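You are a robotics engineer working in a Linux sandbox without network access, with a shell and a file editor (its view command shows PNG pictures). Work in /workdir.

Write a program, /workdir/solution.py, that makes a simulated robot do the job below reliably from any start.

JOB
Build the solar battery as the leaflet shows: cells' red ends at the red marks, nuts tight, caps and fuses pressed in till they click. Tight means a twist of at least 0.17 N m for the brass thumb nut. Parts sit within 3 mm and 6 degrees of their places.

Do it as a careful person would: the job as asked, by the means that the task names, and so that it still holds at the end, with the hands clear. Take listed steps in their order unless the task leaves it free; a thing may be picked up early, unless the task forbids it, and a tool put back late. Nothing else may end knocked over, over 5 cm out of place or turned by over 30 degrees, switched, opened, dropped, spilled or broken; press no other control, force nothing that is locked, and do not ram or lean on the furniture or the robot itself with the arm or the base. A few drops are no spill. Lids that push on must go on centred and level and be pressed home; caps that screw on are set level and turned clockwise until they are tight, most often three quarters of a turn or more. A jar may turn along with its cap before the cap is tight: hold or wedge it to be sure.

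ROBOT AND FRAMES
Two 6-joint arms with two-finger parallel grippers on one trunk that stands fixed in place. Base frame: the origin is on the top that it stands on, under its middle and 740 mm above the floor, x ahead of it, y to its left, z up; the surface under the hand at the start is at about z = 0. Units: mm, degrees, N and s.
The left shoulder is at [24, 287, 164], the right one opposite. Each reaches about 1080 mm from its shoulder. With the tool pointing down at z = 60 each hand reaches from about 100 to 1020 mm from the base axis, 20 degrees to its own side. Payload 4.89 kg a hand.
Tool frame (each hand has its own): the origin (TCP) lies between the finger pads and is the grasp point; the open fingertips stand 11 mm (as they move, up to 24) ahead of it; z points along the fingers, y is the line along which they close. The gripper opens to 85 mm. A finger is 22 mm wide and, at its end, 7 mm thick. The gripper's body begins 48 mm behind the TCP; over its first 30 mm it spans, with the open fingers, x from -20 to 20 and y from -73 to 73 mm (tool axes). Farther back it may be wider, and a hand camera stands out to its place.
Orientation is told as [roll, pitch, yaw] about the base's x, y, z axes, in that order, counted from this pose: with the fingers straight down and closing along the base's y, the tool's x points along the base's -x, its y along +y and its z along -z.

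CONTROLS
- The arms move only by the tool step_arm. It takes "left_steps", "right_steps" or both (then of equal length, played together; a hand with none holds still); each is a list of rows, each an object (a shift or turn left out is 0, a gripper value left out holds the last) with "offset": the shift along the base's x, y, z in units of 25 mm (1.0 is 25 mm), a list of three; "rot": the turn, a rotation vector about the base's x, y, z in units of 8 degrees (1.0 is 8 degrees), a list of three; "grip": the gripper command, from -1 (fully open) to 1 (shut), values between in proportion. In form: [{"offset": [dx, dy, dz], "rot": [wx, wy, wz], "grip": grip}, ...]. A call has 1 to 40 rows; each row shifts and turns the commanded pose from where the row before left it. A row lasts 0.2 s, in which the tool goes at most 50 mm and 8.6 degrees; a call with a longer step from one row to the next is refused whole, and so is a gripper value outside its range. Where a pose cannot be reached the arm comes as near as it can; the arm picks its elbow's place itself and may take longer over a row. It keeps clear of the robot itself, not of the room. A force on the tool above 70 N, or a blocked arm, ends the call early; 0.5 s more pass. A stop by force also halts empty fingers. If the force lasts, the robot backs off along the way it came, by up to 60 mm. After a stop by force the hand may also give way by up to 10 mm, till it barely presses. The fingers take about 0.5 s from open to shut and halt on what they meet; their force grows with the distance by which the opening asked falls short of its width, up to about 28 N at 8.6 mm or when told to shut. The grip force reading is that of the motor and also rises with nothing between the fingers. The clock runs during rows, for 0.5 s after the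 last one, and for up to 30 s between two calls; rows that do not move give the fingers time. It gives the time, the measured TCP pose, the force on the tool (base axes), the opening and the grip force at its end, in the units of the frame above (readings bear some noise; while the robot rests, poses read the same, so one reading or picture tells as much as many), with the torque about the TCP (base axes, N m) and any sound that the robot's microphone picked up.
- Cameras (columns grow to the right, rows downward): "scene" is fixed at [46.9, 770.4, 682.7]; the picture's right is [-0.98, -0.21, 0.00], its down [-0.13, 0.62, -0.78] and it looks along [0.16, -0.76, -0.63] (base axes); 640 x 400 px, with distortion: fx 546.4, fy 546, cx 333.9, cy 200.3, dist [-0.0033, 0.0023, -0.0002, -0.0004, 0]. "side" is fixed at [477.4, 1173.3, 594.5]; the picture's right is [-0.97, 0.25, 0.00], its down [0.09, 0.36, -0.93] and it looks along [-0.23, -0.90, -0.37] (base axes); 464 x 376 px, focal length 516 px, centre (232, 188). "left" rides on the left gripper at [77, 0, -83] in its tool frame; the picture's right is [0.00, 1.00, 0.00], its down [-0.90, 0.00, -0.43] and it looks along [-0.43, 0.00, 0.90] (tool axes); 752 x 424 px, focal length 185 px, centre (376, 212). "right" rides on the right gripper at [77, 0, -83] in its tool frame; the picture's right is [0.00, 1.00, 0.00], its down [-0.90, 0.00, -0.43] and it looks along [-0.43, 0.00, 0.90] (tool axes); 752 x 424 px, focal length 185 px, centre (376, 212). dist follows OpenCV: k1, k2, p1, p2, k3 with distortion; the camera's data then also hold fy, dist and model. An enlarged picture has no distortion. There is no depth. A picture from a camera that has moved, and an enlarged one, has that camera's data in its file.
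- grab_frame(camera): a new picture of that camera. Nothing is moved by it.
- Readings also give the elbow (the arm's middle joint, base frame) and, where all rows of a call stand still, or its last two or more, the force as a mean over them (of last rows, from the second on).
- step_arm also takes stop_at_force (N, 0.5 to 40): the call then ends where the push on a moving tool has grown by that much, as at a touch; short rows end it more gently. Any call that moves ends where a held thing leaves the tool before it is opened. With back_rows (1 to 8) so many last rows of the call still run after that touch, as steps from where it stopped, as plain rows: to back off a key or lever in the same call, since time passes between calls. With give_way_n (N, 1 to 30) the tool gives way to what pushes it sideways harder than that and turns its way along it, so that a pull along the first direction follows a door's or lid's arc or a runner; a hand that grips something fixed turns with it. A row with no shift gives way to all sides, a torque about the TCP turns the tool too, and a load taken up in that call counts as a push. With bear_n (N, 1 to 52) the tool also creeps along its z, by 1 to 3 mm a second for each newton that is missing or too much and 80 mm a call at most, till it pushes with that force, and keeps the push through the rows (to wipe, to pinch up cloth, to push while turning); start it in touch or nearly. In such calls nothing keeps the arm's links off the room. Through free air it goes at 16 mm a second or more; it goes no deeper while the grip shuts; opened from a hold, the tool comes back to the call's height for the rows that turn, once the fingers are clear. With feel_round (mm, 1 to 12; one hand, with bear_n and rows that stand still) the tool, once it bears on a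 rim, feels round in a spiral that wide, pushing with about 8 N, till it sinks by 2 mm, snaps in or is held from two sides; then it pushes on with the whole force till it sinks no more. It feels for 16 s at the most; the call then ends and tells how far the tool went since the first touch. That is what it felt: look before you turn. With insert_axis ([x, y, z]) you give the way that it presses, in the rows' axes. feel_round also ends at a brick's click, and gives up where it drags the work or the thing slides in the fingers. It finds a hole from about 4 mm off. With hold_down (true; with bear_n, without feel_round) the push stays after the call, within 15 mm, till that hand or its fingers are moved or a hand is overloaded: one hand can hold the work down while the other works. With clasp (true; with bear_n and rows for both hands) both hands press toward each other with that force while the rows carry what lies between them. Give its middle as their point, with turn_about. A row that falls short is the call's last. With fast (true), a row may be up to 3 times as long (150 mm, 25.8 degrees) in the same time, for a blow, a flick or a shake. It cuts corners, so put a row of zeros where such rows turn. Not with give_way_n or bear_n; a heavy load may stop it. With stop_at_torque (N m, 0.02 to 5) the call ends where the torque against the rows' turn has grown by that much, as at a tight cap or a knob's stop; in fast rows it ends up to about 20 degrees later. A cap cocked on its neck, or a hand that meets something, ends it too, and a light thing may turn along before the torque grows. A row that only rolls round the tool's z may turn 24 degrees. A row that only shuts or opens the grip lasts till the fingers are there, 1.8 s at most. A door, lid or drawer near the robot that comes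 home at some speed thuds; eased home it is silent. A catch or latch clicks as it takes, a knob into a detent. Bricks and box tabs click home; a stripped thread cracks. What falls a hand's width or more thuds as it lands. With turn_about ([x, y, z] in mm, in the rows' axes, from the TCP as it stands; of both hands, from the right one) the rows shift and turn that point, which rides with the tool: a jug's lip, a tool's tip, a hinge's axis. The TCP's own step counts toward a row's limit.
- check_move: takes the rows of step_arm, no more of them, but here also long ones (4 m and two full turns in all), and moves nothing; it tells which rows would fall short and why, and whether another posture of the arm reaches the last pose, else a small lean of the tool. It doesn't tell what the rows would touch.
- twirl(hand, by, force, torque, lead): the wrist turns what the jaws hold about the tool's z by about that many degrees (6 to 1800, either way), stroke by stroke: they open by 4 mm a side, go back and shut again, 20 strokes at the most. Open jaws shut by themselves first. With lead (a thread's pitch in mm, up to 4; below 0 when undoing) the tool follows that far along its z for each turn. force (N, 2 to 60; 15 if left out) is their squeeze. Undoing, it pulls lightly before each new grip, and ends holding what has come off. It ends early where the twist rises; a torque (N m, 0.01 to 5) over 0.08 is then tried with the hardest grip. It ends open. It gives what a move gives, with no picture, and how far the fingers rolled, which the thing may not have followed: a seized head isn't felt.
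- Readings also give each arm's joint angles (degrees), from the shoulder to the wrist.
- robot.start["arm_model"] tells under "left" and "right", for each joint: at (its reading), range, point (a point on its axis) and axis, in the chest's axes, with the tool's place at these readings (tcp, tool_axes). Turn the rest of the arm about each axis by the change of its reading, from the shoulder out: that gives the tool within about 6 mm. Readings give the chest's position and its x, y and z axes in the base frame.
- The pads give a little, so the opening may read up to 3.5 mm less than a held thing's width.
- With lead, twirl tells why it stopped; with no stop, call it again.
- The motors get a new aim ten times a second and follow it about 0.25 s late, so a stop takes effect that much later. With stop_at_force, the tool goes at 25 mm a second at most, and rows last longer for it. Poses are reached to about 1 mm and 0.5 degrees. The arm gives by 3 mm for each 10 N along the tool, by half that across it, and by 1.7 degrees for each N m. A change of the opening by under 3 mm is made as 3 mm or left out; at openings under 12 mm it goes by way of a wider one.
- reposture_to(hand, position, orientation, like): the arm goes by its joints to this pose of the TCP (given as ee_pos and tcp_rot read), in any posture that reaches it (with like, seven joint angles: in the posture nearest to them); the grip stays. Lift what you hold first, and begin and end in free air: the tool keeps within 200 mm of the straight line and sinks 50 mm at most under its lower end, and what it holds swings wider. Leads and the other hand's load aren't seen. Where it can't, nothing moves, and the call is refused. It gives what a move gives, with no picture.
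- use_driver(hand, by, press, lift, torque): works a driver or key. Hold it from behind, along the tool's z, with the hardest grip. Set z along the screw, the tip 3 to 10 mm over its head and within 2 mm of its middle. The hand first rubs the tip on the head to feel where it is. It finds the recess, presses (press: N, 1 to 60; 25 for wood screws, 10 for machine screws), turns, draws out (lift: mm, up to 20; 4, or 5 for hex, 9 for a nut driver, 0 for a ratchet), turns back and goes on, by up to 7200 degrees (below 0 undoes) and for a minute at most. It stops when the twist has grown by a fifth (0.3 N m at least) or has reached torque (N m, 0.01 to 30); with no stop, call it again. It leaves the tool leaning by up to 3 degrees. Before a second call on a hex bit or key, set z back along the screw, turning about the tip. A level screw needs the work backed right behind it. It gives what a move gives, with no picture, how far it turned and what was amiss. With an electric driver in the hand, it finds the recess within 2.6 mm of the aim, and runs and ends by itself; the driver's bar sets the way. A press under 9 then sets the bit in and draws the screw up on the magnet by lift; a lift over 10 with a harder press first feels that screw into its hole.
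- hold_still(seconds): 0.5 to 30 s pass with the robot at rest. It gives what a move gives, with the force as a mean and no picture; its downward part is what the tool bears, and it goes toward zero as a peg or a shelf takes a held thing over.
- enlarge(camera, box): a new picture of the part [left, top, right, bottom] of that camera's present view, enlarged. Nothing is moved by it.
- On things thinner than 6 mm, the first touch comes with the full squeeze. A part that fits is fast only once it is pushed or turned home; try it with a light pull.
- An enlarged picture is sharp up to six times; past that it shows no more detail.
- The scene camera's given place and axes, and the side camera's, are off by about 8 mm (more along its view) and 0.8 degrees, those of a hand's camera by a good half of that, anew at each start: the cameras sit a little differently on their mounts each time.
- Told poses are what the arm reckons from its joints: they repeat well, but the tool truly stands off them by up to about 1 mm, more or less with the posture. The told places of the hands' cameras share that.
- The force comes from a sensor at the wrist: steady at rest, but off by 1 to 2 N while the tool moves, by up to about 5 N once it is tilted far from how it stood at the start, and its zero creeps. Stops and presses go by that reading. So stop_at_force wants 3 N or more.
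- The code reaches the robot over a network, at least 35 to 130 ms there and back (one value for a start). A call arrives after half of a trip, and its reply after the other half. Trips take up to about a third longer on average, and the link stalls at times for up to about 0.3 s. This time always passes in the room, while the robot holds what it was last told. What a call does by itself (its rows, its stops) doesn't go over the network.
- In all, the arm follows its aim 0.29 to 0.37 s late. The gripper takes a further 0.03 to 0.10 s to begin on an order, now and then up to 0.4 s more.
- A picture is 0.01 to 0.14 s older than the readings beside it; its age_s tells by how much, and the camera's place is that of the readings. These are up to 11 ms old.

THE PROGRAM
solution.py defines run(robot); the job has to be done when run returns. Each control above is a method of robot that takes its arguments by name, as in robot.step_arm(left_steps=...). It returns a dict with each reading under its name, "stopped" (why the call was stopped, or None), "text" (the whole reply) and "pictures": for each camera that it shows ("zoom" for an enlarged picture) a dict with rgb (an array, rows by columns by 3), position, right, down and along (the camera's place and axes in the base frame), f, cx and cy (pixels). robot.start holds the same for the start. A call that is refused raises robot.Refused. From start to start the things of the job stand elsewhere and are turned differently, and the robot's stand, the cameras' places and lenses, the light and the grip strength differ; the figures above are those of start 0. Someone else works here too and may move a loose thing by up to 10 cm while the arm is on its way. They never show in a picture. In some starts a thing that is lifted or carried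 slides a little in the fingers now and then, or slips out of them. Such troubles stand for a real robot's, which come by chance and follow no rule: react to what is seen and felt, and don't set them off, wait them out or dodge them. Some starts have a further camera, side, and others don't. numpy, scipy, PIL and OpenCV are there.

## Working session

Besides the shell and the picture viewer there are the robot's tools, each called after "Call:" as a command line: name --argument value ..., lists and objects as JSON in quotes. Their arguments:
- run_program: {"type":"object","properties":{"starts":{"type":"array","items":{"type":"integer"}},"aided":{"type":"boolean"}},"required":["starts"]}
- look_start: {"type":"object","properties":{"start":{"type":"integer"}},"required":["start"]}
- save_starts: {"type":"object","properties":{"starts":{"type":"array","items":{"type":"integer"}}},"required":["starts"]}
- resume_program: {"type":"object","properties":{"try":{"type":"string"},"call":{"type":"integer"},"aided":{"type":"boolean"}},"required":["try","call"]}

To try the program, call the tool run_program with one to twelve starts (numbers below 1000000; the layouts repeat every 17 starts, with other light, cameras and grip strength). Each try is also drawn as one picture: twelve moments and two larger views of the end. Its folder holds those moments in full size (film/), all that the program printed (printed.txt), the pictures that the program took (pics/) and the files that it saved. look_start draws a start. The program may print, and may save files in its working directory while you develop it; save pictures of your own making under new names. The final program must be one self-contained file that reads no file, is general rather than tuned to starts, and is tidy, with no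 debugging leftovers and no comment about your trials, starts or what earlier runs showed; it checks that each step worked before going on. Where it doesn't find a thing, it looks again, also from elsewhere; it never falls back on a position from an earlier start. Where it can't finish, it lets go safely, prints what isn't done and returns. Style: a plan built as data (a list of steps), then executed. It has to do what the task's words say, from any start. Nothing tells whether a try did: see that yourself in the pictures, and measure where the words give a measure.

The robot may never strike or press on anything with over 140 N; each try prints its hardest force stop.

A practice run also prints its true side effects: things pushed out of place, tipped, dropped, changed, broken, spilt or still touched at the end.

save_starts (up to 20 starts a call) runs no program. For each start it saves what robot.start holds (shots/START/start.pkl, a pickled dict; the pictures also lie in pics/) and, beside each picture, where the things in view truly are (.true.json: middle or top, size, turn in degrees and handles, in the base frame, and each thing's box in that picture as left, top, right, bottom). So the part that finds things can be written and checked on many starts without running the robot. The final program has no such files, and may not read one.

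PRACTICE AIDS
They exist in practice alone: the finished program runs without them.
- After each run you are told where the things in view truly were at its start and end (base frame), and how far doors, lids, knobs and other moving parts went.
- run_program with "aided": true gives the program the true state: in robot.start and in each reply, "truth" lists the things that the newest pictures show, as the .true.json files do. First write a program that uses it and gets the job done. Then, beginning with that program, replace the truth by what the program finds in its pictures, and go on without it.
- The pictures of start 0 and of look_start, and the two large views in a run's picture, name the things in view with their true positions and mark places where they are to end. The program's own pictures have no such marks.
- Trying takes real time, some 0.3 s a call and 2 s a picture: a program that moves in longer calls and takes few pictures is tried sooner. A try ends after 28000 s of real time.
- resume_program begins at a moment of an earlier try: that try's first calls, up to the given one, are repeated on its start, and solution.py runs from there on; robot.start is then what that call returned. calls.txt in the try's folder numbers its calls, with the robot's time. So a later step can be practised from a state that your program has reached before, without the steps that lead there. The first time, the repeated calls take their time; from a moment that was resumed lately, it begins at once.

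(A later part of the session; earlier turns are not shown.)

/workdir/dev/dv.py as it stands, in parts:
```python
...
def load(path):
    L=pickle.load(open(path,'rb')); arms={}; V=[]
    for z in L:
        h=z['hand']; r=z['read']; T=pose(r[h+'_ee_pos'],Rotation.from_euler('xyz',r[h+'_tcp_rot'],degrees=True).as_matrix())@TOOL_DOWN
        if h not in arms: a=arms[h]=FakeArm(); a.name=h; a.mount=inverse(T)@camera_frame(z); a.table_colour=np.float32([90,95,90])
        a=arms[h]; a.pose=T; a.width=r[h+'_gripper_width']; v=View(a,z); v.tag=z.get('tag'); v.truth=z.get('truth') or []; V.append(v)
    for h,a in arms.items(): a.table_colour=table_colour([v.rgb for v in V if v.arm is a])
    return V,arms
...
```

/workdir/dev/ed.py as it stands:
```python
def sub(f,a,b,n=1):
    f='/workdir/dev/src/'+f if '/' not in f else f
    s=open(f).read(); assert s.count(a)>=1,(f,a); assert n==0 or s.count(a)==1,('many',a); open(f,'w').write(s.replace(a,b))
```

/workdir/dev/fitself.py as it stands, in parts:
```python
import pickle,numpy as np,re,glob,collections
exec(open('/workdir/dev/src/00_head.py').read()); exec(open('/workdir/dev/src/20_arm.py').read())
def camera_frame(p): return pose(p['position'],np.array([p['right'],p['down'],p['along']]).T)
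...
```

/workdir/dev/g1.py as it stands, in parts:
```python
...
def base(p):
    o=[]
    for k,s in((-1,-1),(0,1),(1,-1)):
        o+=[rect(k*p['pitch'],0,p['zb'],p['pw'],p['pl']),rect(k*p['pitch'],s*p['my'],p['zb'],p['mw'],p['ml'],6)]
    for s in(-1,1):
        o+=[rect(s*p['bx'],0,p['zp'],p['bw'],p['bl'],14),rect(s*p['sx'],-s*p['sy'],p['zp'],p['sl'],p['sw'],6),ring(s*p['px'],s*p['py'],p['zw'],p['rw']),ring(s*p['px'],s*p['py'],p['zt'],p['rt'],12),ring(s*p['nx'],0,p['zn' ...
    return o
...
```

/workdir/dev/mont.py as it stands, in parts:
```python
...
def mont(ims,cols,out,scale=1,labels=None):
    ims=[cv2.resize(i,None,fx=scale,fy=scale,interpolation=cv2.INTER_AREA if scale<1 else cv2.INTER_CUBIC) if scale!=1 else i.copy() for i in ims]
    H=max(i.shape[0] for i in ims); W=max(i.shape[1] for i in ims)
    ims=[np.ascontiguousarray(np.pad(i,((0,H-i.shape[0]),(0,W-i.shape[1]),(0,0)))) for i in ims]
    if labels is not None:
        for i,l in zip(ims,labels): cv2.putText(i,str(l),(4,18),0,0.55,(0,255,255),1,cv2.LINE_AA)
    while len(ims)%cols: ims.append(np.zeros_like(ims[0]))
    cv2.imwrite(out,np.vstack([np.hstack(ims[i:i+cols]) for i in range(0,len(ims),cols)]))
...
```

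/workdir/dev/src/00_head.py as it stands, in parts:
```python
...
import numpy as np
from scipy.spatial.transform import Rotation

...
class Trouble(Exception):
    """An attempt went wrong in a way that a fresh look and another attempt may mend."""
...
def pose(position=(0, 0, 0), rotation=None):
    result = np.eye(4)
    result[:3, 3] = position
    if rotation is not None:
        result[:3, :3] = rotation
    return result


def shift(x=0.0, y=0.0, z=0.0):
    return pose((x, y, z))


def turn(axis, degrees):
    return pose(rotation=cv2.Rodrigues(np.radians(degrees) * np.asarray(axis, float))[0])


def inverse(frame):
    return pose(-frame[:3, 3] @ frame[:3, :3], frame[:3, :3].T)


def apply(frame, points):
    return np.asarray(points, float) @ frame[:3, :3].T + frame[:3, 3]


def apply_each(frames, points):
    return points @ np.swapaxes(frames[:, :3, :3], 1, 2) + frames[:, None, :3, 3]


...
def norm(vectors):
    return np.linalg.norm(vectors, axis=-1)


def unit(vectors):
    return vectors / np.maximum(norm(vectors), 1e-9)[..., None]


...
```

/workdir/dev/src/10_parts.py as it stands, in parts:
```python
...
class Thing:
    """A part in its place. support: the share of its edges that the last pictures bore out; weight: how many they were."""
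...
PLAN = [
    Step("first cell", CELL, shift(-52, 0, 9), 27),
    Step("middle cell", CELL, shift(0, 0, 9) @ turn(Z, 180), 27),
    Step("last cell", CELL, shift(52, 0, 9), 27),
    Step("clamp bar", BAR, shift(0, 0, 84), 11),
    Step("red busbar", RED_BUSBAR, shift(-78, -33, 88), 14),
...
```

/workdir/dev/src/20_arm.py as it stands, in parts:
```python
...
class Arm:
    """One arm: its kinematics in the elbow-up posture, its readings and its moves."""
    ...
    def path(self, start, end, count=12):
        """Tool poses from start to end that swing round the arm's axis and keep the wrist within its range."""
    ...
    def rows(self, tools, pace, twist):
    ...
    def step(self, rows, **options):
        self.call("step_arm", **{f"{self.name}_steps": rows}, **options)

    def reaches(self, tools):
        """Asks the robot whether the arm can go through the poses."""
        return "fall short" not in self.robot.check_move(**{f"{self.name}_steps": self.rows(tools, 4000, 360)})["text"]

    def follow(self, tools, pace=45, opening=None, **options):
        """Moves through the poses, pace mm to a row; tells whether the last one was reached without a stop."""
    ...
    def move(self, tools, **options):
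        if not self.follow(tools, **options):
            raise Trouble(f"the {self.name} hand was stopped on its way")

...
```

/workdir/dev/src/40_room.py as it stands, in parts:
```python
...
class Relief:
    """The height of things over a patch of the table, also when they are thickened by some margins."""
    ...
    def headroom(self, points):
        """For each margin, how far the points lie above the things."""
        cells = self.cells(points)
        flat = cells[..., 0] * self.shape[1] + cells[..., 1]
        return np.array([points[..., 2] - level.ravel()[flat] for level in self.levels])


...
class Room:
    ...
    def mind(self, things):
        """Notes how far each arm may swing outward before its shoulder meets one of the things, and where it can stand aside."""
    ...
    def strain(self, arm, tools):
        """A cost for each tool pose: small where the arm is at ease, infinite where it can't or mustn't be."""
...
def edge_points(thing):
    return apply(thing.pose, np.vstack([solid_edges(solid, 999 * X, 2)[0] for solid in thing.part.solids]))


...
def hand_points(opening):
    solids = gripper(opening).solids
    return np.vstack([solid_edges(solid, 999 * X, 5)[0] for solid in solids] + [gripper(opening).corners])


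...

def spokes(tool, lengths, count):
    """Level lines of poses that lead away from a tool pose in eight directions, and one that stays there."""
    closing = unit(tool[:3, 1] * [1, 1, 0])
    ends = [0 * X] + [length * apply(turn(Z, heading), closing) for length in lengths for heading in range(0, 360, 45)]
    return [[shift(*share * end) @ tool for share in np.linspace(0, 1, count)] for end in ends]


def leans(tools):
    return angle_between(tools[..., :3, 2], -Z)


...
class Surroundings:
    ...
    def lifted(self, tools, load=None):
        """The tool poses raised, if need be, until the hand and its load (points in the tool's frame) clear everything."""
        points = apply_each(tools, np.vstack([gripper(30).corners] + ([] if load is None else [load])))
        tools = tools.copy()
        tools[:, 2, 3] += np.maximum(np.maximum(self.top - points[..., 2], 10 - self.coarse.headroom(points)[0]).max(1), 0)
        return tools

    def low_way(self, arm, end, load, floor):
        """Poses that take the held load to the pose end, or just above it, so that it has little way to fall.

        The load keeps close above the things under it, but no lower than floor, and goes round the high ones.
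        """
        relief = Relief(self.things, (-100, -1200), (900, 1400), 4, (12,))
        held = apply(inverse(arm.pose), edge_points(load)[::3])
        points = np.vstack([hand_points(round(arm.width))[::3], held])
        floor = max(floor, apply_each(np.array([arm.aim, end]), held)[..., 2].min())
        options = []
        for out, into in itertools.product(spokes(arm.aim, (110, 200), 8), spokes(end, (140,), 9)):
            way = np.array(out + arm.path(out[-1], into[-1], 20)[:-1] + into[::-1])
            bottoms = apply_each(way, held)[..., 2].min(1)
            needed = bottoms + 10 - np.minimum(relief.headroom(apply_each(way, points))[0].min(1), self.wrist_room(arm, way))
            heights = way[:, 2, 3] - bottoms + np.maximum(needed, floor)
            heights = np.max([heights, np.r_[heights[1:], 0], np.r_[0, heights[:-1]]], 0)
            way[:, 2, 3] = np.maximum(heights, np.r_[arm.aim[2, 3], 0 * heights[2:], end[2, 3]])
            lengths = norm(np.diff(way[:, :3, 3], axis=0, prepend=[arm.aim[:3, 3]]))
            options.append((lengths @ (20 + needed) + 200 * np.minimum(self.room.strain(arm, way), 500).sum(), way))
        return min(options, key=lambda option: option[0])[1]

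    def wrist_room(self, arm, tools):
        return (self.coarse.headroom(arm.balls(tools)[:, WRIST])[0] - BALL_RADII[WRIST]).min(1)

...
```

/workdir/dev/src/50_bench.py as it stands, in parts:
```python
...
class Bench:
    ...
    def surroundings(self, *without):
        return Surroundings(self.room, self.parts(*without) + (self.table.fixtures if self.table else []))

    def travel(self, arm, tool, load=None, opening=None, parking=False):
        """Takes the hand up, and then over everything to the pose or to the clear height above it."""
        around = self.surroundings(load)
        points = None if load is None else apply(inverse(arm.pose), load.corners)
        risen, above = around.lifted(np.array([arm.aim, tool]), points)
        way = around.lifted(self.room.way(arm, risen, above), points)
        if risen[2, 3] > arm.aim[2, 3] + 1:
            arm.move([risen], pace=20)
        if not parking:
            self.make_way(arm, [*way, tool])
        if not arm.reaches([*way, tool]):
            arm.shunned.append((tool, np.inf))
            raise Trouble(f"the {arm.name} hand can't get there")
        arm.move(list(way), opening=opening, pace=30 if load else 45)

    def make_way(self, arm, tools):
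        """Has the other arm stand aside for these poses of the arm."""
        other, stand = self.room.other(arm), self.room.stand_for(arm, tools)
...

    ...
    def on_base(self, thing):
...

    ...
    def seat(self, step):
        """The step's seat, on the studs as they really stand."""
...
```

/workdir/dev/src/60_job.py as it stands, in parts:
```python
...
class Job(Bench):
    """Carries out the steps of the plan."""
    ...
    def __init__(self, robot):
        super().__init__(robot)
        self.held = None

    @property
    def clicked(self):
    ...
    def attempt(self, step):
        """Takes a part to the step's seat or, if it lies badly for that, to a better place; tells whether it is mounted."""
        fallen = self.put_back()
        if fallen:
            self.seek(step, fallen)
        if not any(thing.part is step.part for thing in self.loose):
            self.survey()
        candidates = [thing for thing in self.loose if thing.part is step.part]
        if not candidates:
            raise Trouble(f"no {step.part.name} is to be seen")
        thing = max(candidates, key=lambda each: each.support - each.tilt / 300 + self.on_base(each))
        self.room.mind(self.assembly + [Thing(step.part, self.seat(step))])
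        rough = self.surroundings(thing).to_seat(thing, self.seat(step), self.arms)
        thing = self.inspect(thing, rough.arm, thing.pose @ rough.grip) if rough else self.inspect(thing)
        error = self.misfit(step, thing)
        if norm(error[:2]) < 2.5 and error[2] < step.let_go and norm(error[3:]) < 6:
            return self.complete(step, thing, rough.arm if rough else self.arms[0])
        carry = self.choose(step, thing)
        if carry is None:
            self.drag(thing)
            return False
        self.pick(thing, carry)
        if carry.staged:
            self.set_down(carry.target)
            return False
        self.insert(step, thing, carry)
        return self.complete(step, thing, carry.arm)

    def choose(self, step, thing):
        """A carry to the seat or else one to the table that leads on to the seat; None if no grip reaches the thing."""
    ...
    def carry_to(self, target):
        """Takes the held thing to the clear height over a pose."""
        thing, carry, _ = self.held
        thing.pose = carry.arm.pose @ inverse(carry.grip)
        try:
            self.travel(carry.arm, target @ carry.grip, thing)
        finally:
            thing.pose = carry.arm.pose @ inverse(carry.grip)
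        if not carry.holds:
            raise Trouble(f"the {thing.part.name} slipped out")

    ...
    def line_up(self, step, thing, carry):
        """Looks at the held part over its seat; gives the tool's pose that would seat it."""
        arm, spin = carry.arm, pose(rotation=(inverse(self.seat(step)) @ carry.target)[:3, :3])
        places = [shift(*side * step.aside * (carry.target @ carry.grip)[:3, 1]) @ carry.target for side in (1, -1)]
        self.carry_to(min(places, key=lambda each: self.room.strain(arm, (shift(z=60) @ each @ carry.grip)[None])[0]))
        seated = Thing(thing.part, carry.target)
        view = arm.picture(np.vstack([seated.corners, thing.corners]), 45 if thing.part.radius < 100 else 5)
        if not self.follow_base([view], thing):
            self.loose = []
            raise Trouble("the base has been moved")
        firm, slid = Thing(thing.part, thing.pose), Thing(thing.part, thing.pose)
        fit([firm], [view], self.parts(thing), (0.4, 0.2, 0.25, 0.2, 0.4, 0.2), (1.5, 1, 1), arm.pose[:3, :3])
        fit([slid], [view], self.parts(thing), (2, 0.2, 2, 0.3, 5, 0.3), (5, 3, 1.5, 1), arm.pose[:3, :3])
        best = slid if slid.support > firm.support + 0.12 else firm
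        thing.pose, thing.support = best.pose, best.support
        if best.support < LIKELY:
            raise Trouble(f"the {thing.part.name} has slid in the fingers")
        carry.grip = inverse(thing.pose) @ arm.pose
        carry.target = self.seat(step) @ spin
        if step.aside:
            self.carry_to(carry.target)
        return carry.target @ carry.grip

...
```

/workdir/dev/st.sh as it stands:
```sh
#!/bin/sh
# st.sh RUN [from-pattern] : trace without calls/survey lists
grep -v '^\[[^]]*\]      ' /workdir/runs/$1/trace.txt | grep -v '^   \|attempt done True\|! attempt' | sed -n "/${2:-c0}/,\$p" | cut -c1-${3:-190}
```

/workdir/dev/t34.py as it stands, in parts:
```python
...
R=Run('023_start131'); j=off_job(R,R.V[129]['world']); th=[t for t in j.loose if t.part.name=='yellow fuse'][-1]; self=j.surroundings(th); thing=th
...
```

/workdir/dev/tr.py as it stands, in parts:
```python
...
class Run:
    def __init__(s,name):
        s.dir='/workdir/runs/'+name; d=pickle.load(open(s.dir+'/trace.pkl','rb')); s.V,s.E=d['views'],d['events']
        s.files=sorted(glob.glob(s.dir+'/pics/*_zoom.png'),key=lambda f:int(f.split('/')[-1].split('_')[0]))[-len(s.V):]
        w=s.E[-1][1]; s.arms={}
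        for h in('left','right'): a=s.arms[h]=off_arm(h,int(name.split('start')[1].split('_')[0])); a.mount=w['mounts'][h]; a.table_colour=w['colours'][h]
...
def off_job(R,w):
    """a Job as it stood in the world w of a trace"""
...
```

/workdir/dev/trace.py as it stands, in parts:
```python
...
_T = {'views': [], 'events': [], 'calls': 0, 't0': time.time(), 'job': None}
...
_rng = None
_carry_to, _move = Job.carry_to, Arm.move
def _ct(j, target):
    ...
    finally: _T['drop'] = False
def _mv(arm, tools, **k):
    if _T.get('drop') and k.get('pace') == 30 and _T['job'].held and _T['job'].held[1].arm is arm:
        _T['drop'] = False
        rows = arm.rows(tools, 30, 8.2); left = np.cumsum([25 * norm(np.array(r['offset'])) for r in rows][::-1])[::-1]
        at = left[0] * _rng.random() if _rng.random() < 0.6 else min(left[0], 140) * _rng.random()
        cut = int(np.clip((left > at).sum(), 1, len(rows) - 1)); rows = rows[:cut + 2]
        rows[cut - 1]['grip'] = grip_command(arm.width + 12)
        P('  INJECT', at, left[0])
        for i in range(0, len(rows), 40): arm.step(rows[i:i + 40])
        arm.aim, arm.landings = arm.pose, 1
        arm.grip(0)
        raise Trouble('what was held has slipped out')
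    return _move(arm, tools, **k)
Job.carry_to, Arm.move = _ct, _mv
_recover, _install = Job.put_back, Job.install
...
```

View /workdir/view/m.png

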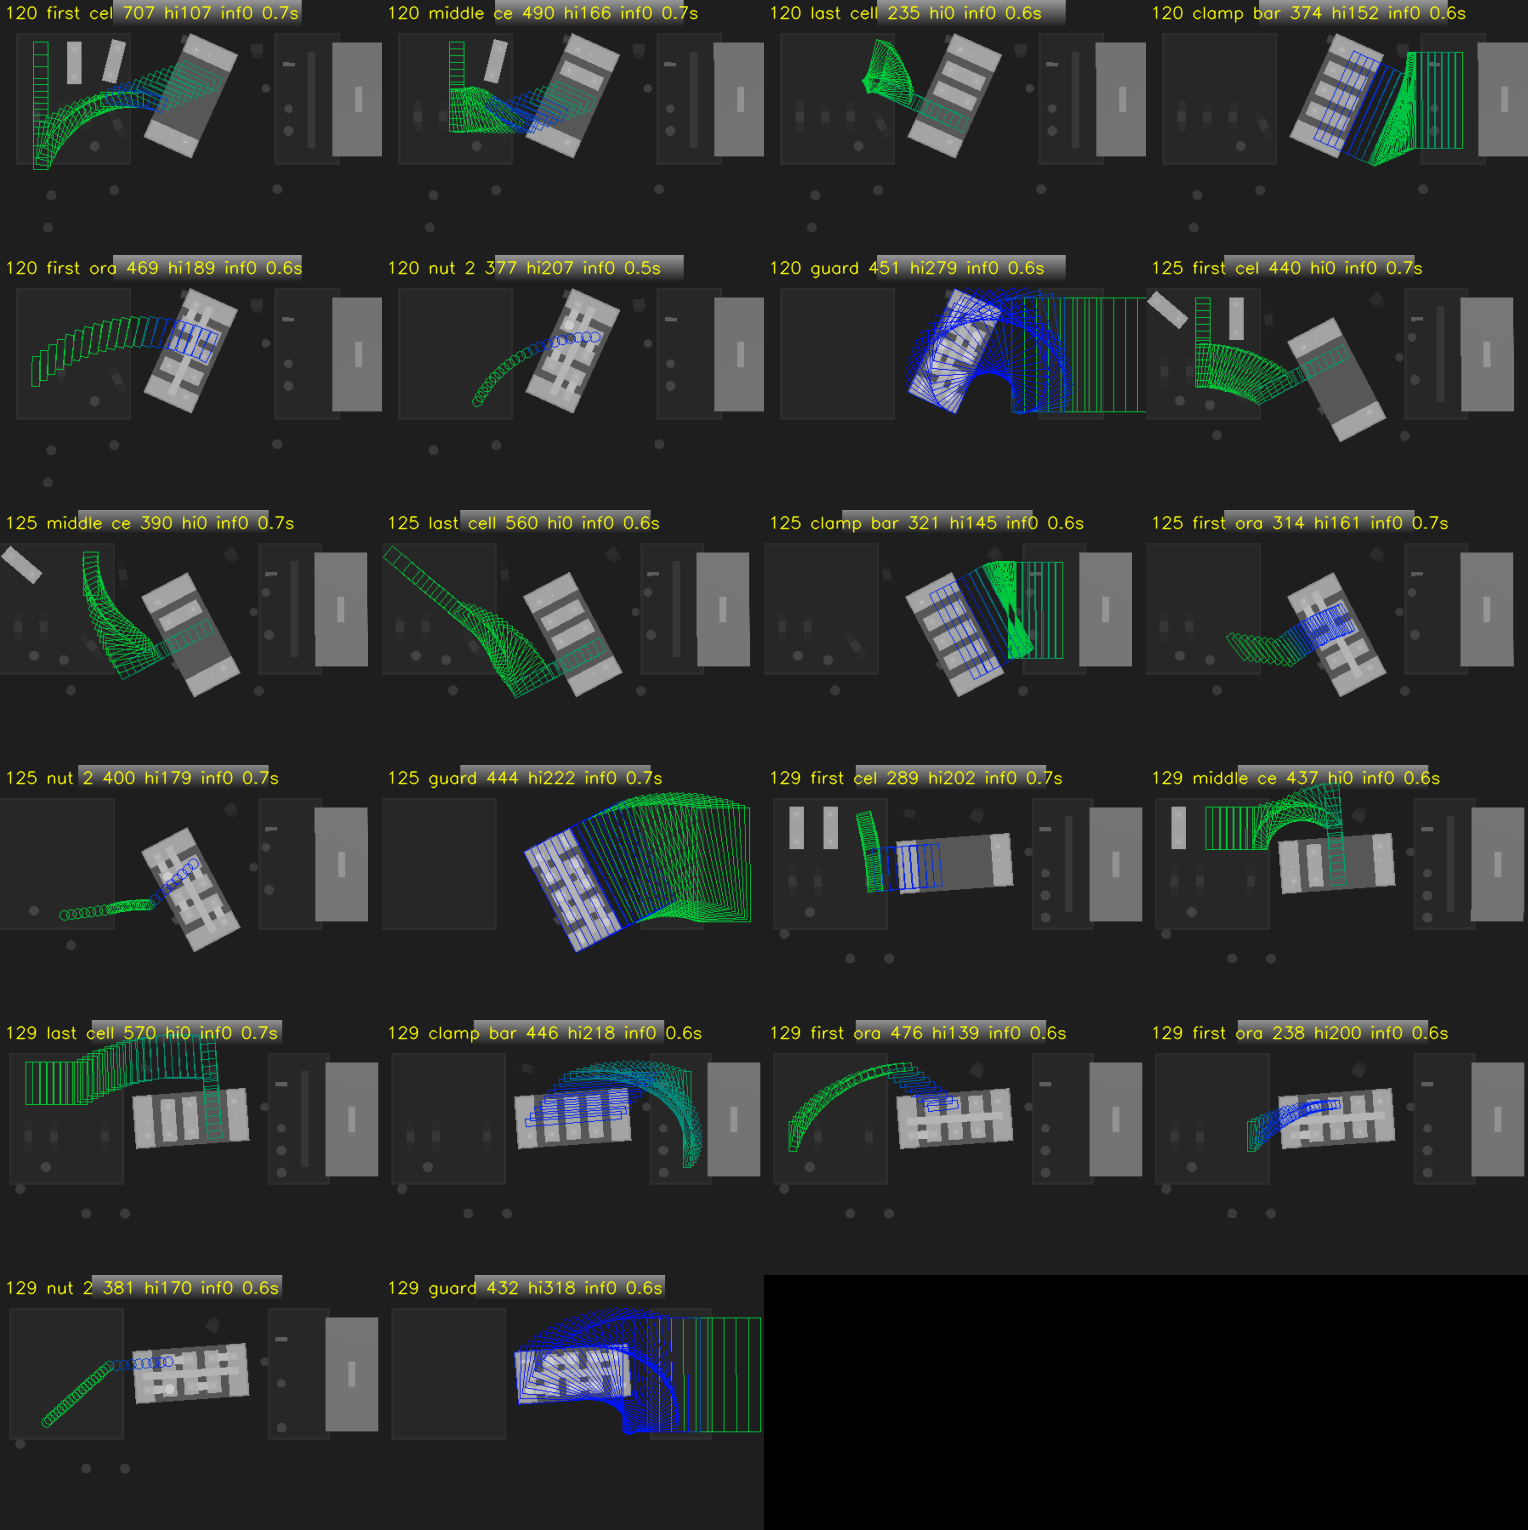

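```bash
cd /workdir/dev && python3 - <<'E'
from ed import sub
sub('40_room.py','''            heights = way[:, 2, 3] - bottoms + np.maximum(needed, floor)
            heights = np.max([heights, np.r_[heights[1:], 0], np.r_[0, heights[:-1]]], 0)
            way[:, 2, 3] = np.maximum(heights, np.r_[arm.aim[2, 3], 0 * heights[2:], end[2, 3]])
            lengths = norm(np.diff(way[:, :3, 3], axis=0, prepend=[arm.aim[:3, 3]]))
            options.append((lengths @ (20 + needed) + 200 * np.minimum(self.room.strain(arm, way), 500).sum(), way))
''','''            needed = maximum_filter1d(needed, 3)
            heights = way[:, 2, 3] - bottoms + np.maximum(needed, floor)
            way[:, 2, 3] = np.maximum(heights, np.r_[arm.aim[2, 3], 0 * heights[2:], end[2, 3]])
            lengths = norm(np.diff(way[:, :3, 3], axis=0, prepend=[arm.aim[:3, 3]]))
            options.append((lengths @ (1 + (needed / 30) ** 2) + 10 * np.minimum(self.room.strain(arm, way), 999).sum(), way))
''')
sub('40_room.py','spokes(end, (140,), 9)','spokes(end, (100, 150), 9)')
sub('00_head.py','from scipy.spatial','from scipy.ndimage import maximum_filter1d\nfrom scipy.spatial')
sub('50_bench.py','''    def travel(self, arm, tool, load=None, opening=None, parking=False):
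        """Takes the hand up, and then over everything to the pose or to the clear height above it."""
        around = self.surroundings(load)
        points = None if load is None else apply(inverse(arm.pose), load.corners)
        risen, above = around.lifted(np.array([arm.aim, tool]), points)
        way = around.lifted(self.room.way(arm, risen, above), points)
        if risen[2, 3] > arm.aim[2, 3] + 1:
            arm.move([risen], pace=20)
        if not parking:
            self.make_way(arm, [*way, tool])
        if not arm.reaches([*way, tool]):
            arm.shunned.append((tool, np.inf))
            raise Trouble(f"the {arm.name} hand can't get there")
        arm.move(list(way), opening=opening, pace=30 if load else 45)
''','''    def travel(self, arm, tool, opening=None, parking=False):
        """Takes the empty hand up, and then over everything to the pose or to the clear height above it."""
        around = self.surroundings()
        risen, above = around.lifted(np.array([arm.aim, tool]))
        way = around.lifted(self.room.way(arm, risen, above))
        self.set_out(arm, [risen, *way, tool], parking)
        arm.move(way, opening=opening)

    def set_out(self, arm, tools, parking=False):
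        """Raises the hand to the first of the poses, and makes sure that the arm can go on through the others."""
        if tools[0][2, 3] > arm.aim[2, 3] + 1:
            arm.move(tools[:1], pace=20)
        if not parking:
            self.make_way(arm, tools)
        if not arm.reaches(tools[1:]):
            arm.shunned.append((tools[-1], np.inf))
            raise Trouble(f"the {arm.name} hand can't get there")
''')
sub('60_job.py','''        """Takes the held thing to the clear height over a pose."""
        thing, carry, _ = self.held
        thing.pose = carry.arm.pose @ inverse(carry.grip)
        try:
            self.travel(carry.arm, target @ carry.grip, thing)
        finally:
            thing.pose = carry.arm.pose @ inverse(carry.grip)
        if not carry.holds:
''','''        """Takes the held thing to a pose or just above it: by a low way, unless something unseen has been met on one."""
        thing, carry, _ = self.held
        arm, around, tool = carry.arm, self.surroundings(thing), target @ carry.grip
        thing.pose = arm.pose @ inverse(carry.grip)
        way = around.low_way(arm, tool, thing, self.floor)
        self.set_out(arm, [*way, tool])
        arrived = arm.follow(way[1:], 30, stop_at_force=10)
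        thing.pose = arm.pose @ inverse(carry.grip)
        if not arrived:
            self.floor = around.top
            raise Trouble(f"the {arm.name} hand met something on its way")
        if not carry.holds:
''')
sub('60_job.py','''        self.held = None

    @property''','''        self.held, self.floor = None, 26

    @property''')
sub('60_job.py','''        places = [shift(*side * step.aside * (carry.target @ carry.grip)[:3, 1]) @ carry.target for side in (1, -1)]
        self.carry_to(min(places, key=lambda each: self.room.strain(arm, (shift(z=60) @ each @ carry.grip)[None])[0]))
''','''        above = shift(z=step.entry + 10 + step.aside / 5)
        places = [above @ shift(*side * step.aside * (carry.target @ carry.grip)[:3, 1]) @ carry.target for side in (1, -1)]
        self.carry_to(min(places, key=lambda each: self.room.strain(arm, (each @ carry.grip)[None])[0]))
''')
sub('60_job.py','''        if step.aside:
            self.carry_to(carry.target)''','''        if step.aside:
            self.carry_to(above @ carry.target)''')
sub('60_job.py','''        thing = max(candidates, key=lambda each: each.support - each.tilt / 300 + self.on_base(each))
''','''        thing = max(candidates, key=lambda each: each.support - each.tilt / 300 + self.on_base(each)
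                    - norm(each.centre - self.base.centre) / 700)
''')
E
sed -i 's/^mont(ims,4.*/print(*lab,sep="\\n") if len(ims)>16 else mont(ims,4,"\/workdir\/view\/m.png",0.75,lab)/' t39.py; python3 t39.py '(0,1,2)' 023_start120 023_start121 023_start123 023_start124 023_start125 023_start127 023_start128 023_start129 023_start131 023_start132 023_start133 023_start134 | awk '{printf "%s %s %s %s %s %s| ", $1,$2,$(NF-3),$(NF-2),$(NF-1),$NF}'
```

```text
120 first 672 hi0 inf0 1.1s| 120 middle 491 hi163 inf0 1.1s| 120 last 226 hi0 inf0 1.0s| 121 first 307 hi0 inf0 1.1s| 121 first 309 hi0 inf0 1.2s| 121 middle 771 hi0 inf0 1.3s| 121 last 347 hi0 inf0 1.3s| 123 first 706 hi0 inf0 1.4s| 123 middle 675 hi137 inf0 1.3s| 123 last 507 hi0 inf0 1.2s| 124 first 473 hi239 inf0 1.2s| 124 middle 574 hi0 inf0 1.3s| 124 last 611 hi218 inf0 1.3s| 125 first 439 hi0 inf0 1.4s| 125 middle 408 hi0 inf0 1.4s| 125 last 562 hi0 inf0 1.3s| 127 first 352 hi0 inf0 1.3s| 127 middle 518 hi0 inf0 1.3s| 127 last 286 hi0 inf0 1.4s| 128 first 231 hi0 inf0 1.4s| 128 middle 339 hi0 inf0 1.4s| 128 last 404 hi0 inf0 1.4s| 129 first 372 hi104 inf0 1.6s| 129 middle 459 hi0 inf0 1.5s| 129 last 651 hi84 inf0 1.5s| 131 first 573 hi0 inf0 1.6s| 131 middle 787 hi251 inf0 1.4s| 131 last 549 hi275 inf0 1.4s| 132 first 322 hi0 inf0 1.6s| 132 middle 375 hi0 inf0 1.8s| 132 last 440 hi0 inf0 1.5s| 133 first 669 hi318 inf0 1.3s| 133 first 493 hi240 inf0 1.3s| 133 first 448 hi167 inf0 1.3s| 133 first 394 hi168 inf0 1.2s| 133 first 487 hi243 inf0 1.2s| 133 first 665 hi191 inf0 1.2s| 133 first 656 hi195 inf0 1.2s| 133 first 644 hi184 inf0 1.3s| 133 first 641 hi183 inf0 1.2s| 134 first 723 hi213 inf0 1.2s| 134 first 727 hi219 inf0 1.3s| 134 middle 790 hi194 inf0 1.1s| 134 last 558 hi0 inf0 1.1s| 134 last 560 hi0 inf0 1.2s|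 
```

```bash
cd /workdir/dev && cat > t39.py <<'E'
"""simulate the plan from the first world of runs; draw low ways. args: steps-to-draw minhi runs..."""
from tr import *
ims=[];lab=[]; want=eval(sys.argv[1])
for name in sorted(sum([glob.glob('/workdir/runs/'+a) for a in sys.argv[3:]],[])):
    name=name.split('/')[-1]; R=Run(name); w=next(w for n,w in R.E if n=='choose'); j=off_job(R,w); out=[]
    for k,step in enumerate(PLAN[:max(want)+1]):
        cs=[t for t in j.loose if t.part is step.part]
        if not cs: continue
        th=min(cs,key=lambda e:norm(e.centre-j.base.centre))
        j.room.mind(j.assembly+[Thing(step.part,j.seat(step))]); c=j.choose(step,th) if k in want else None
        if c is not None:
            a=c.arm; a.aim=th.pose@c.grip; a.__class__=OffArm; a.pose=a.aim; a.width=c.width
            S=j.surroundings(th); t=time.time(); way=S.low_way(a,shift(z=0 if c.staged else step.entry+10)@c.target@c.grip,th,26); t=time.time()-t; a.__class__=Arm
            P=way@inverse(c.grip); hs=apply_each(P,th.part.corners)[...,2].min(1); L=norm(np.diff(way[:,:3,3],axis=0)); hi=L[hs[1:]>60].sum(); inf=np.isinf(j.room.strain(a,way)).sum()
            out.append(f'{k}:{L.sum():.0f}/{hi:.0f}'+f' INF{inf}'*int(inf>0))
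            if hi>=float(sys.argv[2]):
                cy=j.base.pose[1,3]; rel=Relief(S.things,(0,cy-450),(600,cy+450),2,(0,)).levels[0]
                im=np.ascontiguousarray(np.repeat(np.uint8(np.clip(30+rel*1.6,0,255))[...,None],3,2)); px=lambda p:(int((p[1]-cy+450)/2),int(p[0]/2))
                for p,h in zip(P,hs): cv2.polylines(im,[cv2.convexHull(np.array([px(q) for q in apply(p,th.part.corners)]))],True,(int(min(255,h*2.2)),int(max(0,255-h*2)),0),1)
                ims.append(np.ascontiguousarray(im[::-1,::-1])); lab.append(f'{name[9:]} {out[-1]} {a.name}')
        j.loose.remove(th); j.mounted[step]=Thing(step.part,j.seat(step))
    print(name[9:],*out,f'{t:.1f}s',flush=True)
if ims: mont(ims[:12],4,'/workdir/view/m.png',0.7,lab[:12])
E
python3 t39.py '(0,1,2)' 50 '023_*' '022_start10[357]'
```

```text
Traceback (most recent call last):
  File "/workdir/dev/t39.py", line 5, in <module>
    name=name.split('/')[-1]; R=Run(name); w=next(w for n,w in R.E if n=='choose'); j=off_job(R,w); out=[]
                                             ~~~~^^^^^^^^^^^^^^^^^^^^^^^^^^^^^^^^^
StopIteration
```

View /workdir/view/m.png

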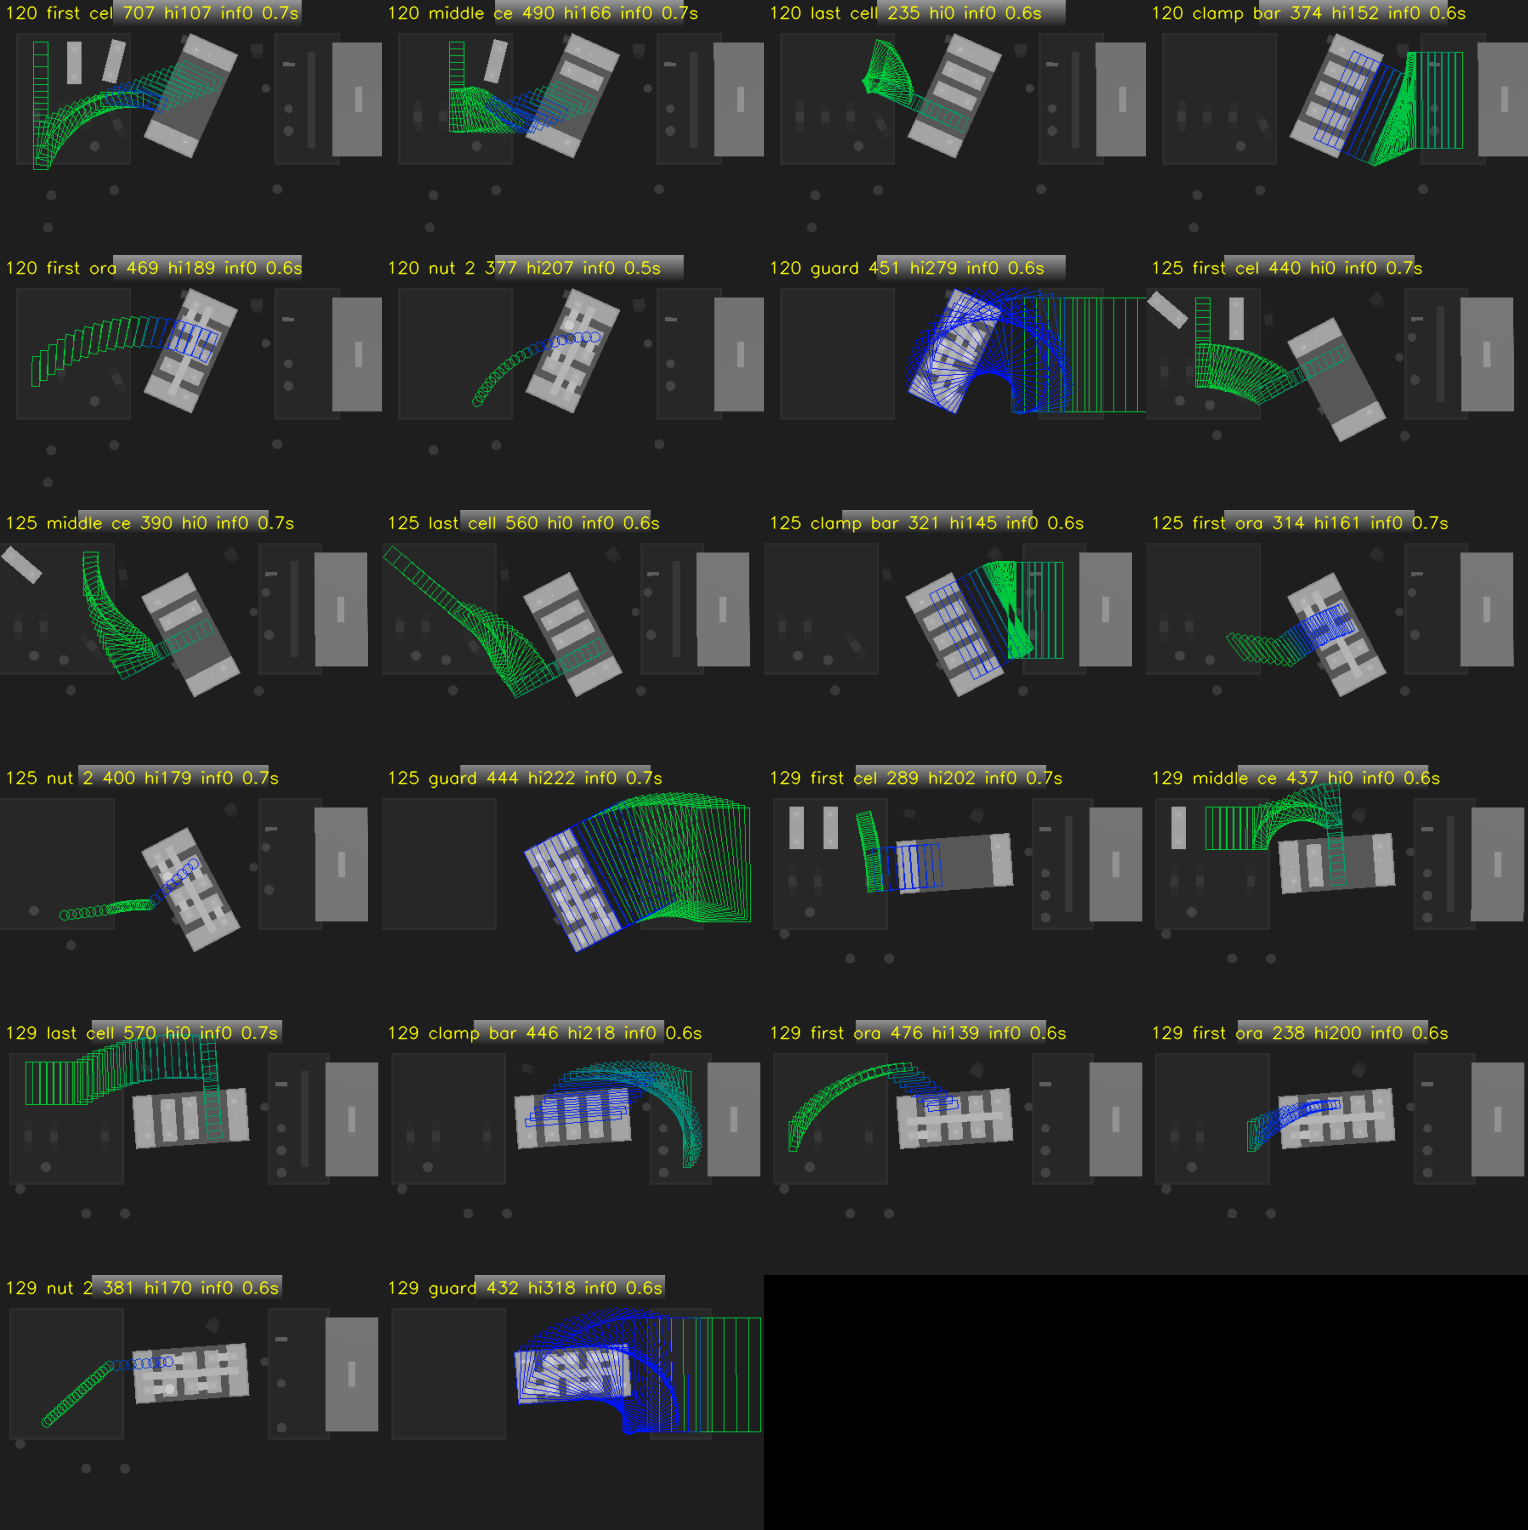

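```bash
cd /workdir/dev && python3 t39.py '(0,1,2)' 50 '023_*' '022_start10[57]' '025_start[0-2]'
```

```text
105 0:242/0 1:310/0 2:380/0 1.5s
107 0:518/0 1:463/146 2:616/222 1.2s
120 0:227/0 1:308/0 2:366/0 1.4s
121 0:307/0 1:368/0 2:422/0 1.4s
123 0:615/0 1:649/0 2:525/0 1.4s
124 0:519/0 1:463/112 2:615/222 1.4s
125 0:346/0 1:415/0 2:562/0 1.4s
127 0:352/0 1:518/0 1.3s
128 0:231/0 1:382/8 2:404/0 1.4s
129 0:372/104 1:399/0 2:651/84 1.3s
131 0:573/0 1:752/123 2:630/316 1.2s
132 0:322/0 1:375/0 2:441/0 1.4s
133 0:387/181 1:477/119 2:645/297 1.3s
134 0:666/0 1:419/186 2:481/172 1.6s
0 0:613/133 1:488/327 2:628/321 1.5s
2 0:308/0 1:374/0 2:422/0 1.4s
```

View /workdir/view/m.png

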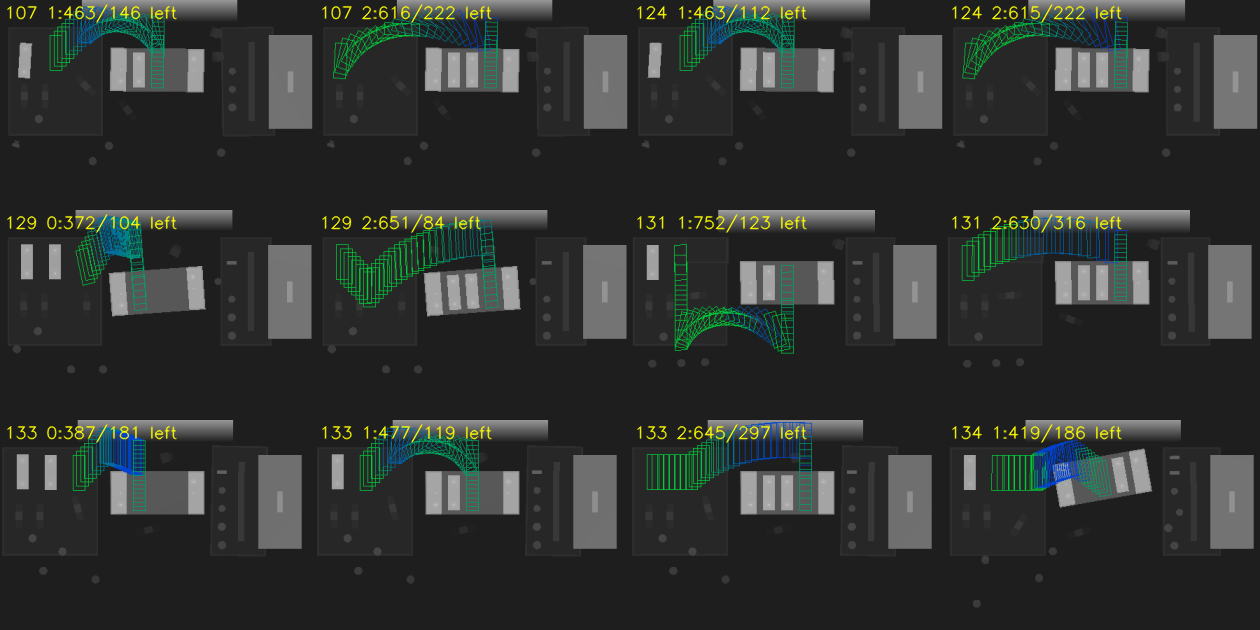

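```bash
cd /workdir/dev && python3 - <<'E'
from ed import sub
import re
s=open('src/40_room.py').read()
a=s.index('def spokes('); b=s.index('def leans(')
s=s[:a]+'''def spokes(tool, lengths):
    """No shift, and level shifts of these lengths in eight directions about the tool."""
    closing = unit(tool[:3, 1] * [1, 1, 0])
    return [0 * X] + [length * apply(turn(Z, heading), closing) for length in lengths for heading in range(0, 360, 45)]


'''+s[b:]
a=s.index('    def low_way('); b=s.index('    def wrist_room(')
s=s[:a]+'''    def low_way(self, arm, end, load, floor, back):
        """Poses that take the held load to the pose end, or just above it, so that it has little way to fall.

        The load keeps close above the things under it, but no lower than floor. It goes round the high ones,
        by a shift at each end of the way and a bow between, and stays in front of x = back.
        """
        relief = Relief(self.things, (-100, -1200), (900, 1400), 4, (12,))
        direct = np.array([arm.aim] * 8 + arm.path(arm.aim, end, 22) + [end] * 8)
        held = apply_each(direct, apply(inverse(arm.pose), edge_points(load)[::3]))
        points = np.hstack([held, apply_each(direct, hand_points(round(arm.width))[::3])])
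        bottoms, index = held[..., 2].min(1), np.arange(len(direct))[:, None]
        leaving, arriving = np.interp(index, (0, 7, 29), (0, 1, 0)), np.interp(index, (7, 29, 37), (0, 1, 0))
        sideways = unit(np.cross(Z, end[:3, 3] - arm.aim[:3, 3]))
        options = []
        for out, into, bow in itertools.product(spokes(arm.aim, (110, 200)), spokes(end, (100, 150)), (0, -300, 300)):
            shifts = leaving * out + arriving * into + leaving * arriving * bow * sideways
            needed = maximum_filter1d(bottoms + 10 - relief.headroom(points + shifts[:, None])[0].min(1), 3)
            shifts[:, 2] = np.maximum(needed, max(floor, bottoms.min())) - bottoms
            shifts[[0, -1], 2] = np.maximum(shifts[[0, -1], 2], 0)
            risks = 1 + (needed / 30) ** 2 + 15 * (held[..., 0].max(1) + shifts[:, 0] > back)
            options.append((risks @ norm(np.diff(direct[:, :3, 3] + shifts, axis=0, prepend=direct[:1, :3, 3])), shifts))
        for _, shifts in sorted(options, key=lambda option: option[0]) + [options[0]]:
            way = direct.copy()
            way[:, :3, 3] += shifts
            way[:, 2, 3] += maximum_filter1d(np.maximum(-self.wrist_room(arm, way), 0), 3)
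            if self.room.strain(arm, way).max() <= self.room.strain(arm, direct[[0, -1]]).max() + 1:
                break
        return way

'''+s[b:]
open('src/40_room.py','w').write(s)
sub('60_job.py','around.low_way(arm, tool, thing, self.floor)','around.low_way(arm, tool, thing, self.floor, self.table.back)')
E
sed -i 's/,th,26); t=/,th,26,j.table.back); t=/' t39.py;  python3 t39.py '(0,1,2)' 50 '023_*' '022_start10[57]' '025_start[0-2]'
```

```text
105 0:250/0 1:317/0 2:391/0 0.6s
107 0:516/0 1:591/0 2:640/0 0.6s
120 0:234/0 1:310/0 2:381/0 0.6s
121 0:319/0 1:381/0 2:434/0 0.5s
123 0:500/0 1:460/0 2:545/0 0.6s
124 0:501/0 1:591/0 2:641/0 0.5s
125 0:344/0 1:425/0 2:585/0 0.5s
127 0:393/0 1:508/0 0.6s
128 0:236/0 1:391/6 2:414/0 0.5s
129 0:505/0 1:406/0 2:805/102 0.5s
131 0:523/0 1:608/0 2:667/0 0.6s
132 0:329/0 1:424/0 2:441/0 0.5s
133 0:589/0 1:611/0 2:665/0 0.6s
134 0:595/0 1:555/0 2:566/0 0.6s
0 0:567/0 1:608/0 2:677/0 0.6s
2 0:329/0 1:383/0 2:434/0 0.6s
```

```bash
cd /workdir/dev && python3 t39.py 'range(3,19)' 999 '023_start12[0345]' '023_start13[34]' ; python3 - <<'E'
from ed import sub
sub('./trace.py','''_carry_to, _move = Job.carry_to, Arm.move''','''_carry_to, _move = Job.carry_to, Arm.follow''')
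sub('./trace.py','''def _mv(arm, tools, **k):
    if _T.get('drop') and k.get('pace') == 30 and''','''def _mv(arm, tools, pace=45, **k):
    if _T.get('drop') and pace == 30 and''')
sub('./trace.py','''        at = left[0] * _rng.random() if _rng.random() < 0.6 else min(left[0], 140) * _rng.random()''','''        at = left[0] * _rng.random() if _rng.random() < 0.7 else min(left[0], 170) * _rng.random()''')
sub('./trace.py','''arm.step(rows[i:i + 40])
''','''arm.step(rows[i:i + 40], stop_at_force=30)
''')
sub('./trace.py','''    return _move(arm, tools, **k)
Job.carry_to, Arm.move = _ct, _mv''','''    return _move(arm, tools, pace, **k)
Job.carry_to, Arm.follow = _ct, _mv''')
E
```

```text
120 3:373/134 4:338/104 5:359/165 6:386/100 7:373/168 8:364/169 9:417/182 10:449/95 11:336/112 12:412/119 13:493/216 14:303/167 15:585/181 16:193/90 17:405/0 18:706/231 0.5s
123 3:539/138 4:536/173 5:387/98 6:472/189 7:399/111 8:395/166 9:410/100 10:452/164 11:446/95 12:511/165 13:299/0 14:208/112 15:545/111 17:859/155 18:479/356 0.5s
124 3:599/169 4:174/132 5:394/163 6:621/130 7:551/141 8:411/103 9:470/164 10:321/113 11:509/186 12:529/106 13:537/0 14:583/111 15:181/102 16:380/0 17:504/0 18:452/309 0.5s
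125 3:327/134 4:327/0 5:318/169 6:486/101 7:784/131 8:749/134 9:460/107 10:351/100 11:414/182 12:426/94 13:956/130 14:490/138 16:262/102 17:649/0 18:442/219 0.5s
133 3:579/140 4:361/110 5:211/158 6:637/130 7:622/131 8:386/103 9:386/175 10:381/92 11:644/108 12:571/106 13:818/154 14:504/111 15:149/102 16:406/128 17:714/79 18:434/315 0.5s
134 3:523/137 4:541/176 5:256/93 6:495/138 7:440/111 8:341/183 9:380/107 10:376/176 11:408/95 12:573/150 13:543/97 14:246/131 15:546/111 16:138/82 17:812/153 18:444/330 0.5s
```

```bash
cd /workdir/dev && for s in 2 3 6 8 13 16; do echo "== $s"; grep -n FAILED ../runs/025_start$s/trace.txt | cut -d' ' -f1-6 | tr '\n' ';'; echo; done; ./st.sh 025_start9 "v91. *choose" 100 | head -1;  grep -n "^\[c48[0-7]" ../runs/025_start9/trace.txt | cut -c1-330
```

```text
== 2
442:[c535 v140] FAILED clamp bar;
== 3
851:[c1058 v247] FAILED second orange busbar;1577:[c2057 v493] FAILED guard;
== 6
854:[c1072 v262] FAILED red busbar;1350:[c1673 v404] FAILED yellow fuse;1707:[c2222 v567] FAILED guard;
== 8
461:[c576 v136] FAILED red busbar;1232:[c1713 v435] FAILED guard;
== 13
1349:[c1779 v440] FAILED black cap;1618:[c2103 v510] FAILED yellow fuse;1675:[c2117 v510] FAILED guard;
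== 16
447:[c571 v135] FAILED clamp bar;1042:[c1291 v301] FAILED black cap;1396:[c1851 v469] FAILED green fuse;1728:[c2333 v613] FAILED yellow fuse;1771:[c2333 v613] FAILED guard;
[c475 v91]   choose right cost 8.44 staged lean 30.06 60.00 open 50.00 to [120.,80.,0.] cpu2.7
367:[c480 v91]      r step_ 3 {'stop_at_force': 8} [102.,128.1,138.4] [-0.1,-30.3,-59.1] F [-1.5,-2.7,3.] w 50.50
368:[c482 v92]      r step_ 11 {'stop_at_force': 6} [102.3,128.7,86.9] [-0.1,-30.3,-58.6] F [-1.4,-2.2,2.9] w 50.50
369:[c483 v92]      r step_ 1  [102.3,128.7,87.] [-0.1,-30.3,-58.7] F [-1.1,-2.9,4.2] w 34.00
370:[c483 v92]   picked cell(118.9,100.2,50.0 t90 y-149 q0.84) w 34.00
371:[c484 v92]      r step_ 7  [102.7,128.,202.9] [-0.1,-30.,-58.6] F [-0.7,-1.9,-3.] w 34.00 right hand out of reach, approached as far as the arm can: row 7 (row 7: the arm would meet the other arm; short by 7.0 mm and 0.0 degrees)
372:[c484 v92]   ! attempt the right hand was stopped on its way
373:[c484 v92] == middle cell
374:[c485 v92]      r step_ 1  [102.3,128.1,204.] [-0.3,-30.3,-58.6] F [-0.8,-2.,-2.6] w 34.00 right hand out of reach, approached as far as the arm can: row 1 (row 1: the arm would meet the other arm; short by 7.0 mm and 0.0 degrees)
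375:[c486 v92]      r step_ 24 {'stop_at_force': 6} [102.7,128.3,86.9] [-0.2,-30.3,-58.6] F [-1.9,-2.5,-1.3] w 34.00
376:[c487 v92]      r step_ 1  [102.7,128.3,86.9] [-0.2,-30.3,-58.6] F [-1.2,-2.2,2.7] w 39.50
377:[c487 v92]   seek cell(119.7,100.1,49.9 t90 y-149 q0.84)
```

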